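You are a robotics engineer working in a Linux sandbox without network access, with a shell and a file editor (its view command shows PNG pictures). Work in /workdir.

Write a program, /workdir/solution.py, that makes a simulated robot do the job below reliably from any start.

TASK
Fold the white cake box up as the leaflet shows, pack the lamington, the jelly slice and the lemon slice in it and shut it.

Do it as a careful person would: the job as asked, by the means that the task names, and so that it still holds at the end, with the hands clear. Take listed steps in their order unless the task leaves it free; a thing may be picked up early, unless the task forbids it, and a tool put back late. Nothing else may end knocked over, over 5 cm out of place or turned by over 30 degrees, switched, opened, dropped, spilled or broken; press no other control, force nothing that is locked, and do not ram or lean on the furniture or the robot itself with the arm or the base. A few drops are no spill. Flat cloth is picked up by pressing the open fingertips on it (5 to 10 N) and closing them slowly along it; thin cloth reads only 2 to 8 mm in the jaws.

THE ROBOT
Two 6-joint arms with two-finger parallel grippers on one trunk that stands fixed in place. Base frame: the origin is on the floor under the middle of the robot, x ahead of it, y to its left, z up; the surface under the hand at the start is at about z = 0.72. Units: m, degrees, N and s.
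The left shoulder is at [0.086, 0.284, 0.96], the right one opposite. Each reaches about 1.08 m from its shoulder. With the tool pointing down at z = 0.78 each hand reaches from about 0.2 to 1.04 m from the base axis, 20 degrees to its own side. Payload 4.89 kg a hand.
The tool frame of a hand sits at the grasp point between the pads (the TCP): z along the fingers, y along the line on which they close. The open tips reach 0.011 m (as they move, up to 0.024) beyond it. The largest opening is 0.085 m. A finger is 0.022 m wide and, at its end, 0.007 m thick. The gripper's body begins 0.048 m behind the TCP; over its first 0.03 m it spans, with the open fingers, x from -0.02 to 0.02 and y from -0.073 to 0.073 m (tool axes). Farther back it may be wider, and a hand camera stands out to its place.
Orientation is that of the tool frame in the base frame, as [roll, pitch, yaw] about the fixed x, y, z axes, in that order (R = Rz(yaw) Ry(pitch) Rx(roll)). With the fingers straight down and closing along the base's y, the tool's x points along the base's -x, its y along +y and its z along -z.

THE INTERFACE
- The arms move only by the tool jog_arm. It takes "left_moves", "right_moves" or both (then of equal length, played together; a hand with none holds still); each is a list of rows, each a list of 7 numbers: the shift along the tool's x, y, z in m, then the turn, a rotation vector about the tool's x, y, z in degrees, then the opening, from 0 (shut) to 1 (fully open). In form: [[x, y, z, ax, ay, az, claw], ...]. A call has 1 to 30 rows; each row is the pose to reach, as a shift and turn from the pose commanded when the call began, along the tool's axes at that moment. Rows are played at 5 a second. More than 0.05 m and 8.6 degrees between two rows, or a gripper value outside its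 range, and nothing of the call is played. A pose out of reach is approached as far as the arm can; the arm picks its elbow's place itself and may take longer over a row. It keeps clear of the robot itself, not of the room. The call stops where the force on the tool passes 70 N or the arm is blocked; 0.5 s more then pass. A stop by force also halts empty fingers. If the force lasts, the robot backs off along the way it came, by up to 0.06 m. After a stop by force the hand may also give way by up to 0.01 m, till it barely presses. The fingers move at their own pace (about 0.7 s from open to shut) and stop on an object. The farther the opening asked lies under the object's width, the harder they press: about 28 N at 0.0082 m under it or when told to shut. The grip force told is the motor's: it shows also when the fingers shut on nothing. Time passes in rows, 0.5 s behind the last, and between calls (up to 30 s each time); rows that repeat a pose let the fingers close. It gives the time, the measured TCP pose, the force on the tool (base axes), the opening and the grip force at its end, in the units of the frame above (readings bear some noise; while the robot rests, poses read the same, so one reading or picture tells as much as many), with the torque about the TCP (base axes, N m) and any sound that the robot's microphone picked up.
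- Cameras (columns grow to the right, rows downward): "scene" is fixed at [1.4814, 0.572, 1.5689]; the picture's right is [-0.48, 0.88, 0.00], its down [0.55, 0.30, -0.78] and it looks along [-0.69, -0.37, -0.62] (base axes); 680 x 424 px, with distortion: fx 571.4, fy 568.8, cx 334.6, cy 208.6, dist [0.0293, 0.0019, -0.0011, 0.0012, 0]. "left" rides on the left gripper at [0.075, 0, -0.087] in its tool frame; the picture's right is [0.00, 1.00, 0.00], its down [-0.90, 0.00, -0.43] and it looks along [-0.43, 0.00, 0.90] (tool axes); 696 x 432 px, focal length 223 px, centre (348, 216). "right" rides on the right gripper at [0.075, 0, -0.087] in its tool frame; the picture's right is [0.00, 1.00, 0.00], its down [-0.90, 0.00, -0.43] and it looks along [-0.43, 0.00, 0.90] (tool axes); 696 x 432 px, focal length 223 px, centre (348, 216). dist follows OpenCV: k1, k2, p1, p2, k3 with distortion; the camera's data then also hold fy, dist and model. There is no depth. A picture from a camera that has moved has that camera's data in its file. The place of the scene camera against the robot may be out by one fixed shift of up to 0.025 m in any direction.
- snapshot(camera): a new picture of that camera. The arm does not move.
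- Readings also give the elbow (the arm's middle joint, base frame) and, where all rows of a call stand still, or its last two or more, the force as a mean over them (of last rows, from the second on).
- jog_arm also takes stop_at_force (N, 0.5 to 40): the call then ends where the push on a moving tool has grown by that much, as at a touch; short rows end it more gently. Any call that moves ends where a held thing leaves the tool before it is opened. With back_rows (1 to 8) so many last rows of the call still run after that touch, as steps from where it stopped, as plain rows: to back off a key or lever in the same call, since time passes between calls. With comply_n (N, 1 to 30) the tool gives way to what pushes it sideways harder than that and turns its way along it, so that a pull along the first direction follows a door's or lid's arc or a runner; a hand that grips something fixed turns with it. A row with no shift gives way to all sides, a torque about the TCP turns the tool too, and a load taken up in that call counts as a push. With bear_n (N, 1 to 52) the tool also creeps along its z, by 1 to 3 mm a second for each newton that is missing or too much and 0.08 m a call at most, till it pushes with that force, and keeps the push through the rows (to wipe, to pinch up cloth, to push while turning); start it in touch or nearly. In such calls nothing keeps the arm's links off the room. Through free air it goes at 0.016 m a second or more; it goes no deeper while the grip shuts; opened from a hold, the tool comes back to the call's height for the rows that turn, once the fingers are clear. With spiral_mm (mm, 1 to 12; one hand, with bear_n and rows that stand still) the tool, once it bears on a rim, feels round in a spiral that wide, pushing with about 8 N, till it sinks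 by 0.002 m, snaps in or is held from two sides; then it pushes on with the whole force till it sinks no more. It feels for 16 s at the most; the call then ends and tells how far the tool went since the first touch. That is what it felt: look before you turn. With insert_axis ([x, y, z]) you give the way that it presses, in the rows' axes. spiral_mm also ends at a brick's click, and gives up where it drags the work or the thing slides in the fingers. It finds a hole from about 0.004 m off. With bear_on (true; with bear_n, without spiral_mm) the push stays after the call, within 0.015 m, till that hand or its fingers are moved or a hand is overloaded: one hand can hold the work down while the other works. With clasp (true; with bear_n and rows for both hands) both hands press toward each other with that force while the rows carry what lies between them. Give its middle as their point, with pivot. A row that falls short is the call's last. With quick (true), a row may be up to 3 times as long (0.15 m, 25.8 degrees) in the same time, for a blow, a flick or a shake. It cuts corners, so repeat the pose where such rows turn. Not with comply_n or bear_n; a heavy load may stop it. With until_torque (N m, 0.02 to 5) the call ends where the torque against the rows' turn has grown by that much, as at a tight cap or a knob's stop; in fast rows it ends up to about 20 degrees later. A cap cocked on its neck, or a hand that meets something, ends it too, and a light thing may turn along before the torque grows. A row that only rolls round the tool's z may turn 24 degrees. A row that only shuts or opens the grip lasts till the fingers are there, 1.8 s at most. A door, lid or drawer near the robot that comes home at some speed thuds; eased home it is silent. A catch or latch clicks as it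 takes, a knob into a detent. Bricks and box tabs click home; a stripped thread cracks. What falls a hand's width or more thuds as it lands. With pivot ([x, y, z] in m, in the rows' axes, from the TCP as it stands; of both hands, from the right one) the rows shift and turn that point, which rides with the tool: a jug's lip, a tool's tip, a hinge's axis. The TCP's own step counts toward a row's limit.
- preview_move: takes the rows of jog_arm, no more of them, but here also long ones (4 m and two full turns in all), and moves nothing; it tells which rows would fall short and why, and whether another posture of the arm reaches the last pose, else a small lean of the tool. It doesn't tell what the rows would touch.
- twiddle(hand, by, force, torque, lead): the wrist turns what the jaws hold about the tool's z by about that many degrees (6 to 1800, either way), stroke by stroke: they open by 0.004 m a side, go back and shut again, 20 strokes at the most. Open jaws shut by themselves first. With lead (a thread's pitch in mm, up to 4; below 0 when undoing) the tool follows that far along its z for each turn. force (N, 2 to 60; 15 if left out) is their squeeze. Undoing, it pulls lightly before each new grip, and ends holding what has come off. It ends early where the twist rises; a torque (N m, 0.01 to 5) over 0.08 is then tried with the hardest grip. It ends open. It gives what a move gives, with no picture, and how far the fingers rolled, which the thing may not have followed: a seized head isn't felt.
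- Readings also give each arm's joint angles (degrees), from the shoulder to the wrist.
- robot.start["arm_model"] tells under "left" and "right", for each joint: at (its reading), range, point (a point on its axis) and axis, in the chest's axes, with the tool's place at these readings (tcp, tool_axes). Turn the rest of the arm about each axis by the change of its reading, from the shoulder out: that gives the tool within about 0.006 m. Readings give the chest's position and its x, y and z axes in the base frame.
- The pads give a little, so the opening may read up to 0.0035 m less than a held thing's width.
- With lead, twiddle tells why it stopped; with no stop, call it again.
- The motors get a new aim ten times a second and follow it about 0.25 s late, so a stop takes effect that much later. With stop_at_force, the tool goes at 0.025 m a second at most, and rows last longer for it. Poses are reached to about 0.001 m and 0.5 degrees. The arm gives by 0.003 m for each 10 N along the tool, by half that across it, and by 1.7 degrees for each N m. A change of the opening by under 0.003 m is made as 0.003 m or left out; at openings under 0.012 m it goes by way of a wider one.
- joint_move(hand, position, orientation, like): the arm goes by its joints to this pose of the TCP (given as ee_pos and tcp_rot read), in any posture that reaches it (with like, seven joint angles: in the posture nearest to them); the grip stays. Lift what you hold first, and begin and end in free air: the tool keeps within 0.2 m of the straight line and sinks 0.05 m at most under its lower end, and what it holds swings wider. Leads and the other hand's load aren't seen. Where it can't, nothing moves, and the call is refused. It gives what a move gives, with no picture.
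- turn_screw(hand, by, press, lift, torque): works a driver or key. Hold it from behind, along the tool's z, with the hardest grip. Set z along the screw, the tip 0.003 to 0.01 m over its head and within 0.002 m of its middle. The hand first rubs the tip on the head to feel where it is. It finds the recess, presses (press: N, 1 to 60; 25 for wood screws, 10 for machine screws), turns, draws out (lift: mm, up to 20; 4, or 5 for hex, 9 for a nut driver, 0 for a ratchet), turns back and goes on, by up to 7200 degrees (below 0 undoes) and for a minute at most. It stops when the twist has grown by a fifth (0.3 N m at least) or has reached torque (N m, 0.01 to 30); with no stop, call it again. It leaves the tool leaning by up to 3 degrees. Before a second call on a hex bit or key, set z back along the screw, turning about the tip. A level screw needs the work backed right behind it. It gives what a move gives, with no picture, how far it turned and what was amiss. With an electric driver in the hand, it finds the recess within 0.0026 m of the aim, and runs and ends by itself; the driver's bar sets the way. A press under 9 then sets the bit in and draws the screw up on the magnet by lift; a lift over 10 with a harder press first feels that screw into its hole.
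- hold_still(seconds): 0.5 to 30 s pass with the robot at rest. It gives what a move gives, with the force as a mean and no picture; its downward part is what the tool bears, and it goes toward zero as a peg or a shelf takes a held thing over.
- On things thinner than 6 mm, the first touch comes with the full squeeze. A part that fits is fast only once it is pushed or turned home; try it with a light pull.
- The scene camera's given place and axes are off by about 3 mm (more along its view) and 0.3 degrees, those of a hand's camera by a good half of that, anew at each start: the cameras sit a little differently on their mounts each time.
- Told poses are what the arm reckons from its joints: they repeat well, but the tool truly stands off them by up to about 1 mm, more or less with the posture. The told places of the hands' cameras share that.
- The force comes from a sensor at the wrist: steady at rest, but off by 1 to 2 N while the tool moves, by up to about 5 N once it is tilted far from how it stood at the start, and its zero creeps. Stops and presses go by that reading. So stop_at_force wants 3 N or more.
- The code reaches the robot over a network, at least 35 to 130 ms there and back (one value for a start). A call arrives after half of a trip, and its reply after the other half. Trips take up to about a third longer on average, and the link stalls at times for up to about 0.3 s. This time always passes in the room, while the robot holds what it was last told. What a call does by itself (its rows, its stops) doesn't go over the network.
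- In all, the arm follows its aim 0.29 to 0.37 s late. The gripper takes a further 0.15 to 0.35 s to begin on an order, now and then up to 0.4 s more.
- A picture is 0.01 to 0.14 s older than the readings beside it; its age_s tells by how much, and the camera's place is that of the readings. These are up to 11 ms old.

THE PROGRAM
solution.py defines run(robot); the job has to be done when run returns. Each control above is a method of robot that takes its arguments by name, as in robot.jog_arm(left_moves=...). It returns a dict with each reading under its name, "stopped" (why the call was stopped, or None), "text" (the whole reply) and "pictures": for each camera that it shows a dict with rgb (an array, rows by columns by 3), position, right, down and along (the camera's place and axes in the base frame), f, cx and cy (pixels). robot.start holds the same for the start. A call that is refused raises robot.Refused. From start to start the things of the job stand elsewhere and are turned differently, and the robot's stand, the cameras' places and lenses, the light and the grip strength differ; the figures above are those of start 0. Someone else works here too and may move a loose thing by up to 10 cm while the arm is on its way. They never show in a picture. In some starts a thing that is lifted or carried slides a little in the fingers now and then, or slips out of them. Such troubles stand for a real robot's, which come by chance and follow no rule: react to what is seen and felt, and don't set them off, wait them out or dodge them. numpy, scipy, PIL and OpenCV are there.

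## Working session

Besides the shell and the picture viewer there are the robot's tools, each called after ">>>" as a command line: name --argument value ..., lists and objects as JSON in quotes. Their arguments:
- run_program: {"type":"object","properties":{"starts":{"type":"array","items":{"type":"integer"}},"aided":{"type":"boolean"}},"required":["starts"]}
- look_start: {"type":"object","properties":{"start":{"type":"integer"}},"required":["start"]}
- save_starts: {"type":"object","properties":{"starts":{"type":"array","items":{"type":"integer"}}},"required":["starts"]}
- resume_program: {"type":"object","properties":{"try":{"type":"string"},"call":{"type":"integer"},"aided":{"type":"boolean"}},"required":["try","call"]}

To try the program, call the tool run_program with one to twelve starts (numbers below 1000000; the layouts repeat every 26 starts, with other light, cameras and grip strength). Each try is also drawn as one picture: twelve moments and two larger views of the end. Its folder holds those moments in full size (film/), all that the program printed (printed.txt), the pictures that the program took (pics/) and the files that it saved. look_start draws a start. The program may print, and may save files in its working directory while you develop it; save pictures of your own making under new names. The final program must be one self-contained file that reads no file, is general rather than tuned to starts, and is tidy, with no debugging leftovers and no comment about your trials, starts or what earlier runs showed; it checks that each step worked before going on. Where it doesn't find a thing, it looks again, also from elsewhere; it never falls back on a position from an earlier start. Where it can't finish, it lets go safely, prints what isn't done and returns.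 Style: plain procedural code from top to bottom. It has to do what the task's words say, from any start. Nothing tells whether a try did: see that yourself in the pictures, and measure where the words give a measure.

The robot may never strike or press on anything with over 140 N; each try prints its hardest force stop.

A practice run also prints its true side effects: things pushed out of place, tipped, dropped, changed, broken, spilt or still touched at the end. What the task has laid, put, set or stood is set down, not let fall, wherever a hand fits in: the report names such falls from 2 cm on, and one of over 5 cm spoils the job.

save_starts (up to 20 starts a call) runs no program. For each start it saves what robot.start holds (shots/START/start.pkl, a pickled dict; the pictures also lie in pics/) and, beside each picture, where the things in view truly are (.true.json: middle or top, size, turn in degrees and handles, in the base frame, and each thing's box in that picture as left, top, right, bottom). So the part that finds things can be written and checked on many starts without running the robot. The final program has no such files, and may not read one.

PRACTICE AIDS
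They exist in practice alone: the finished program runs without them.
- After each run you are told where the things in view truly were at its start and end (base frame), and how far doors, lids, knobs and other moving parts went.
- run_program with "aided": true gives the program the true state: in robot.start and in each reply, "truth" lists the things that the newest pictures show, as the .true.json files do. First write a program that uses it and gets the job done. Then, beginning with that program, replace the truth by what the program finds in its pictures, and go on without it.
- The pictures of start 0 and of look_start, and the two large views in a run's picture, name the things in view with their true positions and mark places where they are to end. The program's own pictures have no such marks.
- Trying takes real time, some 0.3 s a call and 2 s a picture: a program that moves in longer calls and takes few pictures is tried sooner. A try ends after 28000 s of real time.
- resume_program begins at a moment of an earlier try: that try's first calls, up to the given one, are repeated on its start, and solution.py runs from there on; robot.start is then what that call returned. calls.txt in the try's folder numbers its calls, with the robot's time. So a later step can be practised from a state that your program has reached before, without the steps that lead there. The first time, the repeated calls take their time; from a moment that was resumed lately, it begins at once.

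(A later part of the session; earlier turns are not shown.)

```bash
cd /workdir && ls && wc -l parts/* solution.py && cat res.sh mk.sh
```

```text
__pycache__
crop.py
ed.py
exp.py
fake.py
lab.py
lib0.py
mk.sh
mont.py
parts
pics
res.sh
runs
shots
solution.py
start0
tmp
world.py
   138 parts/a_head.py
   316 parts/b_arm.py
    85 parts/c_box.py
   288 parts/d_eyes.py
   131 parts/d_things.py
   217 parts/d_view.py
    57 parts/dev.py
     1 parts/dev_model.py
    38 parts/dev_truth.py
   337 parts/e_fold.py
   100 parts/f_lid.py
   179 parts/f_pack.py
   119 parts/f_room.py
    97 parts/f_zmain.py
  2103 solution.py
  4206 total
# usage: sh res.sh RUN CALL [extra python]  -> solution.py resumes there; no args -> plain
cd /workdir
if [ -z "$1" ]; then : > exp.py; else
python3 - "$@" <<'PY'
import sys,base64,zlib
b=base64.b64encode(zlib.compress(open(f'runs/{sys.argv[1]}/ck{int(sys.argv[2]):03d}.pkl','rb').read())).decode()
open('exp.py','w').write(f"_run=run\ndef run(robot):\n    resume(robot,'{b}')\n    {sys.argv[3] if len(sys.argv)>3 else 'pass'}\n    _run(robot)\n")
PY
fi
sh mk.sh
cd /workdir; cat parts/a_head.py parts/b_arm.py parts/c_box.py $(ls parts/d_*.py) parts/e_fold.py $(ls parts/f_*.py 2>/dev/null) parts/dev.py parts/dev_model.py parts/dev_truth.py exp.py > solution.py; python3 -m py_compile solution.py; date
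```

```bash
cd /workdir && cat parts/a_head.py parts/b_arm.py
```

```text
"""Fold the cake box as its leaflet shows, pack the three cakes and shut the lid.

Lengths are in mm and angles in degrees, except where the robot's own metres are converted.
The box frame has its origin on the table under the middle of the box's floor, X toward the
front wall, Y to the left of that and Z up.  A pose of a hand is the 7-vector
[x, y, z, yaw, lean_x, lean_y, grip] in the base frame: the TCP, the bearing of the side that
carries the camera, the lean of the wrist away from the vertical, and the opening (0 to 1).
"""
import itertools
import re
from types import SimpleNamespace

import cv2
import numpy as np
from scipy import optimize
from scipy.spatial import cKDTree
from scipy.spatial.transform import Rotation

HANDS = ("left", "right")
CAMERAS = (*HANDS, "scene")
UP = np.array([0.0, 0.0, 1.0])

# The blank.
CARD = 3.0          # thickness
HALF_X = 86.5       # floor, middle to the creases of the front and back walls
HALF_Y = 81.5       # floor, middle to the creases of the sides
WALL = 53.0         # height of the walls
EAR_X = 83.0        # middle of a side to the crease of an ear
TOP = 6.8           # width of the front wall's top
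INNER = 50.0        # inner wall without its tabs
LID = 163.0
LID_HALF = 77.0
WING = 44.0
FLAP = 43.0
NOSE_X = -HALF_X - WALL - LID   # crease of the flap in the flat blank

S = SimpleNamespace()   # what the program knows of the robot and the table


class Failed(Exception):
    """A step that could not be done."""


# ---------------------------------------------------------------- geometry

def sind(angle):
    return np.sin(np.radians(angle))


def cosd(angle):
    return np.cos(np.radians(angle))


def heading(angle):
    """The level unit vector with this bearing."""
    return np.array([cosd(angle), sind(angle), 0.0])


def bearing(vector):
    return np.degrees(np.arctan2(vector[1], vector[0]))


def wrap(angle):
    return (angle + 180.0) % 360.0 - 180.0


def turn_about(axis, angle):
    return cv2.Rodrigues(np.asarray(axis, float) * np.radians(angle))[0]


def to_base(points, place=None):
    """Points of the box frame (or of the frame at place = x, y, yaw) in the base frame."""
    x, y, yaw = S.box if place is None else place
    return np.asarray(points, float) @ turn_about(UP, yaw).T + [x, y, S.table]


def to_box(points, place=None):
    x, y, yaw = S.box if place is None else place
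    return (np.asarray(points, float) - [x, y, S.table]) @ turn_about(UP, yaw)


def other(hand):
    return HANDS[1 - HANDS.index(hand)]


def tool_axes(poses):
    """The rotation matrix of the tool for one pose or many."""
    poses = np.asarray(poses, float)
    axes = [turn_about((-lean_y, lean_x, 0), 1) @ turn_about(UP, yaw) * [1, -1, -1]
            for yaw, lean_x, lean_y in poses.reshape(-1, 7)[:, 3:6]]
    return np.reshape(axes, (*poses.shape[:-1], 3, 3))


def tip_reach(grip):
    """How far the fingertips stand beyond the TCP at this opening."""
    return np.interp(grip, [0, 0.25, 0.5, 0.75, 1], [24, 23.6, 21.6, 17.6, 11])


def pose_at(point, yaw, lean=(0, 0, 0), grip=0.0, part=(0, 0), place=None):
    """The pose that puts the fingertips on a point (or many such); point, yaw and lean are in the box frame.

    part is the spot of the fingertips that is meant, along the tool's x and y from their middle.
    """
    turn = (S.box if place is None else place)[2]
    pose = np.zeros((*np.shape(yaw), 7))
    pose[..., 3], pose[..., 6] = np.add(yaw, turn), grip
    pose[..., 4:6] = (np.asarray(lean, float) @ turn_about(UP, turn).T)[..., :2]
    pose[..., :3] = to_base(point, place) - tool_axes(pose) @ [part[0], part[1], tip_reach(grip)]
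    return pose


def raised(pose, height):
    """The same pose with the TCP this high over the table, unless it is higher already."""
    pose = np.array(pose, float)
    pose[..., 2] = np.maximum(pose[..., 2], S.table + height)
    return pose


def drawn_back(pose, distance, grip=None):
    """The same pose, this far back along the fingers, and perhaps with another opening."""
    pose = np.array(pose, float)
    pose[:3] -= distance * tool_axes(pose)[:, 2]
    pose[6] = pose[6] if grip is None else grip
    return pose


def shifted(pose, old, new):
    """A pose (or many) taken along with a thing that goes from one place to another."""
    pose, turn = np.array(pose, float), new[2] - old[2]
    pose[..., :3] = to_base(to_box(pose[..., :3], old), new)
    pose[..., 3] += turn
    pose[..., 4:6] = pose[..., 4:6] @ turn_about(UP, turn)[:2, :2].T
    return pose


def apart(old, new):
    """About how far a thing's points move between two places."""
    return np.linalg.norm(np.subtract(new, old) * [1, 1, 2], axis=-1)


# ---------------------------------------------------------------- the arms' shape

# Spheres (x, y, z, radius) in the tool frame: the fingers shut and open, then the rigid rest.
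FINGERS_SHUT = np.array([[0, 2, 12, 12], [0, 4, -6, 13], [0, 15, -25, 18], [0, 28, -45, 21], [0, 42, -65, 22]], float)
FINGERS_OPEN = np.array([[0, 46, 0, 12], [0, 48, -18, 13], [0, 55, -36, 18], [0, 54, -56, 21], [0, 50, -78, 22]], float)
HAND_BODY = np.array([[0, 0, -72, 28], [0, 12, -100, 37], [0, -12, -100, 37], [0, 0, -135, 42], [0, 0, -170, 42],
                      [0, 0, -205, 42], [0, 0, -242, 50], [0, 0, -265, 50], [82, 0, -100, 27], [52, 0, -120, 18],
                      [-46, 0, -84, 27], [-46, 0, -116, 27], [-40, 0, -178, 14]], float)
STAND = (184.0, 830.0)      # a hand keeps ahead of this x or over this z, to be clear of the beam that carries the arms
FINGER_SPHERES = 2 * len(FINGERS_SHUT)
HAND_SPHERES = FINGER_SPHERES + len(HAND_BODY)


def read_arm_model(start):
    """The link lengths and the shoulder of each arm, from the robot's own model."""
    S.arm = {}
    for hand in HANDS:
        model = start["arm_model"][hand]
        point = 1000 * (np.array(model["point"]) @ np.array(start["chest axes"]) + start["chest position"])
        tcp = 1000 * (np.array(model["tcp"]) @ np.array(start["chest axes"]) + start["chest position"])
        across = np.array(model["axis"][1]) @ np.array(start["chest axes"])
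        offsets = (point - point[0]) @ across
        flat = point - np.outer(offsets, across)
        wrist = np.array(model["axis"][5]) @ np.array(start["chest axes"])
        neck = abs((point[6] - point[5]) @ wrist)
        centre = point[5] + wrist * ((point[6] - point[5]) @ wrist)
        S.arm[hand] = SimpleNamespace(
            base=point[0], offsets=offsets, neck=neck, tool=np.linalg.norm(tcp - centre),
            upper=np.linalg.norm(flat[3] - flat[1]), fore=np.linalg.norm(flat[4] - flat[3]))


def arm_spheres(hand, poses):
    """Spheres that cover the arm at each pose, the wrist's roll, and the reach that is left."""
    arm = S.arm[hand]
    poses = np.atleast_2d(poses)
    axes = tool_axes(poses)
    x, z = axes[:, :, 0], axes[:, :, 2]
    centre = poses[:, :3] - arm.tool * z
    span = centre - arm.base
    radius = np.maximum(np.hypot(span[:, 0], span[:, 1]), 1.2 * abs(arm.offsets[5]))
    swing = np.arctan2(span[:, 1], span[:, 0]) - np.arcsin(arm.offsets[5] / radius)
    ahead = np.stack([np.cos(swing), np.sin(swing), 0 * swing], 1)
    across = np.cross(UP, ahead)
    neck = np.cross(z, across)
    neck /= np.linalg.norm(neck, axis=1, keepdims=True)
    knuckle = centre - arm.neck * neck
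    wrist = knuckle + (arm.offsets[4] - arm.offsets[5]) * across
    roll = np.degrees(np.arctan2(np.sum(np.cross(neck, x) * z, 1), -np.sum(neck * x, 1)))
    out, high = np.sum((wrist - arm.base) * ahead, 1), wrist[:, 2] - arm.base[2]
    stretch = np.hypot(out, high)
    rise = np.arctan2(high, out) + np.arccos(np.clip(
        (arm.upper ** 2 + stretch ** 2 - arm.fore ** 2) / (2 * arm.upper * stretch), -1, 1))
    elbow = arm.base + arm.upper * (np.cos(rise)[:, None] * ahead + np.sin(rise)[:, None] * UP)
    grip = poses[:, 6, None, None]
    fingers = FINGERS_SHUT * (1 - grip) + FINGERS_OPEN * grip
    local = np.concatenate([fingers, fingers * [1, -1, 1, 1], np.broadcast_to(HAND_BODY, (len(poses), *HAND_BODY.shape))], 1)
    centres = [poses[:, None, :3] + np.einsum("nij,nkj->nki", axes, local[:, :, :3])]
    radii = list(local[0, :, 3])
    outward = np.sign(arm.offsets[4] - arm.offsets[5]) * across
    for a, b, count, size in ((centre, knuckle - 20 * neck, 4, 52), (knuckle, wrist + 20 * outward, 5, 53),
                              (wrist, elbow + arm.offsets[3] * across, 9, 55),
                              (elbow + arm.offsets[1] * across, arm.base + arm.offsets[1] * across, 7, 72)):
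        share = np.linspace(0, 1, count)[None, :, None]
        centres.append(a[:, None] * (1 - share) + b[:, None] * share)
        radii += [size] * count
    spare = np.minimum(arm.upper + arm.fore - stretch, stretch - 180)
    return SimpleNamespace(centres=np.concatenate(centres, 1), radii=np.array(radii), roll=roll,
                           spare=spare, swing=np.degrees(swing))


def unwound(hand, path):
    """The path with its yaw written so that plain interpolation keeps the wrist's roll in range."""
    path = np.array(path, float, ndmin=2)
    arm = arm_spheres(hand, path)
    path[:, 3] += 360 * np.round((arm.swing + 180 + arm.roll - path[:, 3]) / 360)
    return path


def room_clearance(arm, touched=()):
    """At each pose, the room of an arm from its limits and the things about; fingers that are down need table under them."""
    tips = arm.centres[:, [0, len(FINGERS_SHUT)]]
    room = [4 * (171 - np.abs(arm.roll)), arm.spare - 8,
            (arm.centres[:, FINGER_SPHERES:, 2] - arm.radii[FINGER_SPHERES:]).min(1) - S.table - 10,
            ((arm.centres[..., ::2] - STAND).max(2) - arm.radii)[:, :HAND_SPHERES].min(1),
            np.where(tips[..., 2] < S.table + 20, on_table(tips) - 10, 100).min(1)]
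    return np.min(room + [clearance(arm, tree) for name, tree in S.obstacles.items() if name not in touched], 0)


def path_clearance(arm):
    """The same along a path, on which the wrist cannot roll through its stop."""
    return np.where(np.abs(np.diff(arm.roll, prepend=arm.roll[0])) > 180, -100.0, room_clearance(arm))


def clearance(arm, tree, first=0):
    """At each pose, the room between an arm (from this sphere on) and the points of a search tree."""
    if tree is None:
        return np.full(len(arm.centres), 100.0)
    distance = tree.query(arm.centres[:, first:], distance_upper_bound=100)[0]
    return (np.minimum(distance, 100) - arm.radii[first:]).min(1)


def mutual_clearance(one, two):
    """At each pose, the room between two arms; one of them may stand still."""
    distance = np.linalg.norm(one.centres[:, :, None] - two.centres[:, None], axis=3)
    return (distance - one.radii[:, None] - two.radii).min((1, 2))


def filled(path, step=25.0, turn=12.0):
    """The path with poses put in, so that no two lie farther apart than this."""
    path = np.array(path, float, ndmin=2)
    rows = [path[0]]
    for a, b in zip(path, path[1:]):
        count = int(np.ceil(max(np.linalg.norm(b[:3] - a[:3]) / step, np.linalg.norm(b[3:6] - a[3:6]) / turn, 1)))
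        rows += [a + (b - a) * k / count for k in range(1, count + 1)]
    return np.array(rows)


# ---------------------------------------------------------------- moving

def measured_pose(hand):
    axes = Rotation.from_euler("xyz", S.last[hand + "_tcp_rot"], degrees=True).as_matrix()
    hinge = np.cross(UP, -axes[:, 2])
    tilt = np.degrees(np.arctan2(np.linalg.norm(hinge), -axes[2, 2]))
    hinge /= max(np.linalg.norm(hinge), 1e-9)
    yaw = bearing(turn_about(hinge, -tilt) @ axes[:, 0])
    pose = [*(1000 * np.array(S.last[hand + "_ee_pos"])), yaw, hinge[1] * tilt, -hinge[0] * tilt, S.pose[hand][6]]
    return unwound(hand, pose)[0]


def fingertip(hand, part=(0, 0)):
    """Where the fingertips are, in the box frame."""
    pose = measured_pose(hand)
    return to_box(pose[:3] + tool_axes(pose) @ [part[0], part[1], tip_reach(pose[6])])


def gap_of(hand):
    return 1000 * S.last[hand + "_width"]


def force(hand):
    """The force on the tool, in the axes of the box."""
    return np.array(S.last[hand + "_force"]) @ turn_about(UP, S.box[2])


def play(rows, **options):
    """Play rows of poses, given for one hand or both; tell why the robot stopped, if it did, and note in which row."""
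    count = max(len(poses) for poses in rows.values())
    rows = {hand: np.array([*poses, *[poses[-1]] * (count - len(poses))]) for hand, poses in rows.items()}
    for chunk in np.array_split(np.arange(count), int(np.ceil(count / 30))):
        moves = {}
        for hand, poses in rows.items():
            axes = tool_axes(S.pose[hand])
            shifts = (poses[chunk, :3] - S.pose[hand][:3]) @ axes / 1000
            turns = Rotation.from_matrix(axes.T @ tool_axes(poses[chunk])).as_rotvec(degrees=True)
            moves[hand + "_moves"] = np.column_stack([shifts, turns, np.clip(poses[chunk, 6], 0, 1)]).tolist()
        try:
            S.last = S.robot.jog_arm(**moves, **options)
        except S.robot.Refused as refusal:
            raise Failed(f"a move was refused: {refusal}")
        trace()
        stopped = S.last["stopped"]
        row = re.search(r"row (\d+)", stopped or "")
        S.row = chunk[:int(row[1])][-1] if row else chunk[-1]
        for hand, poses in rows.items():
            S.pose[hand] = poses[S.row].copy()
            if stopped or "bear_n" in options:
                S.pose[hand] = measured_pose(hand)
        short = [hand for hand in rows if f"{hand} hand out of reach" in S.last["text"]]
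        for hand in short:
            if np.linalg.norm(measured_pose(hand)[:3] - S.pose[hand][:3]) > 2:
                S.pose[hand], stopped = measured_pose(hand), stopped or "out of reach"
        if stopped:
            return stopped
    return None


def glide_rows(start, goal, speed):
    """Rows from start to goal (for any number of hands) that speed up and slow down gently."""
    need = max(max(np.linalg.norm(goal[hand][:3] - start[hand][:3]) / speed,
                   np.linalg.norm(goal[hand][3:6] - start[hand][3:6]) / 8.0) for hand in goal)
    ramp = np.array([0.2, 0.5, 0.8])
    for count in itertools.count(2):
        pace = np.minimum(np.r_[ramp, np.ones(count)][:count], np.r_[ramp, np.ones(count)][:count][::-1])
        if pace.sum() >= need:
            break
    share = (np.cumsum(pace) / pace.sum())[:, None]
    return {hand: start[hand] * (1 - share) + goal[hand] * share for hand in goal}


def glide(legs, speed=42.0):
    """Move through free air, in straight legs; each leg gives the goal of one hand or both."""
    hands = [hand for hand in HANDS if any(hand in leg for leg in legs)]
    now = {hand: S.pose[hand] for hand in hands}
    calls = [{hand: [] for hand in hands}]
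    for leg in legs:
        goal = {hand: unwound(hand, leg[hand])[0] if hand in leg else now[hand] for hand in hands}
        if all(np.abs(goal[hand] - now[hand]).max() < 0.01 for hand in hands):
            continue
        rows = glide_rows(now, goal, speed)
        if len(calls[-1][hands[0]]) + len(rows[hands[0]]) > 30:
            calls.append({hand: [] for hand in hands})
        for hand in hands:
            calls[-1][hand] += list(rows[hand])
        now = goal
    for rows in calls:
        stopped = hands and rows[hands[0]] and play(rows)
        if stopped:
            raise Failed("a hand was stopped on its way: " + stopped)


def stroke(hand, path, step=5.0, **options):
    """Follow a path of poses at an even, slow pace; card that turns between the fingers is no reason to stop."""
    rows = filled([S.pose[hand], *unwound(hand, path)], step, 7.0)[1:]
    for _ in range(8):
        stopped = play({hand: rows}, **options)
        if not stopped or "left the tool" not in stopped:
            break
        rows = filled([S.pose[hand], *rows[S.row:]], step, 7.0)[1:]
    if stopped and "stop_at_force" not in options:
        raise Failed("a hand was stopped at work: " + stopped)
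    return stopped


def resync(hands=HANDS):
    """In free air: take over the measured pose where a push has left the commanded one unknown."""
    for hand in hands:
        pose = measured_pose(hand)
        if np.linalg.norm(pose[:3] - S.pose[hand][:3]) > 1.5 or np.linalg.norm(pose[3:6] - S.pose[hand][3:6]) > 0.8:
            S.pose[hand] = pose


def arms_along(start, legs):
    """The spheres of both arms all along a route."""
    now, poses = dict(start), {hand: [] for hand in HANDS}
    for leg in legs:
        goal = {**now, **leg}
        count = 1 + max(len(filled([now[hand], goal[hand]])) for hand in HANDS)
        for hand in HANDS:
            poses[hand] += list(np.linspace(now[hand], goal[hand], count))
        now = goal
    return [arm_spheres(hand, np.array(poses[hand])) for hand in HANDS]


def route_dip(start, legs, margin=20.0):
    """How much tighter than the margin a route gets, apart from leaving a tight start or nearing a tight end."""
    arms, card = arms_along(start, legs), standing_card()
    room = np.minimum([mutual_clearance(*arms), *(path_clearance(arm) for arm in arms),
                       *(clearance(arm, card) + 10 for arm in arms)], margin)
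    level = np.minimum(np.maximum.accumulate(room, 1), np.maximum.accumulate(room[:, ::-1], 1)[:, ::-1])
    return (level - room).max()


def parked(hand, height=330.0):
    """A pose high up on the hand's own side, out of the other's way."""
    side = np.sign(S.arm[hand].base[1])
    return unwound(hand, [520, side * 330, S.table + height, 180, 0, 0, S.pose[hand][6]])[0]


def overhead(hand, pose, height):
    """The pose raised to this height, and drawn toward the shoulder where it would be out of reach up there."""
    pose = raised(pose, height)
    short = 30 - arm_spheres(hand, pose).spare[0]
    if short > 0 and pose[0] > 450:
        pose[:3] += 1.1 * short * heading(bearing(S.arm[hand].base - pose[:3]))
    return pose


def routes(start, goals, low):
    """Ways to these goals, the low and simple ones first; a hand without a goal stays where it is."""
    for height in (*low, S.over, S.over + 100, max(S.over + 150, 380)):
        lifted = {hand: overhead(hand, start[hand], height) for hand in goals}
        above = {hand: overhead(hand, goals[hand], height) for hand in goals}
        yield [lifted, above, goals]
        for a, b in (HANDS, HANDS[::-1]) if len(goals) == 2 else ():
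            yield [lifted, {a: above[a]}, {b: above[b]}, goals]


def stagings(goals):
    """Orders in which to reach these goals: at once, one hand after the other, or by way of the parking places."""
    yield [goals]
    for count in range(len(goals) + 1):
        for aside, order in itertools.product(itertools.permutations(goals, count), itertools.permutations(goals)):
            yield [{hand: parked(hand)} for hand in aside] + [{hand: goals[hand]} for hand in order]


def least_tight(options):
    """The first of these (dip, route) that has room enough, or else the least tight."""
    best = (np.inf, None)
    for option in options:
        best = min(best, option, key=lambda entry: entry[0])
        if best[0] < 5:
            break
    return best


def route_through(stages, low):
    start, legs = dict(S.pose), []
    for goals in stages:
        legs += least_tight((route_dip(start, route), route) for route in routes(start, goals, low))[1]
        start.update(goals)
    return route_dip(S.pose, legs), legs


def travel(goals, *low, speed=42.0):
    """Bring one hand or both to these poses, over the box and clear of each other and the leaflet."""
    resync(goals)
    goals = {hand: unwound(hand, goal)[0] for hand, goal in goals.items()}
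    dip, route = least_tight(route_through(stages, low) for stages in stagings(goals))
    if dip > 5 or len(route) > 4:
        note("travel dip", dip, len(route))
    if dip > 18:
        raise Failed("no free way for the hands")
    glide(route, speed)
    resync(goals)
```

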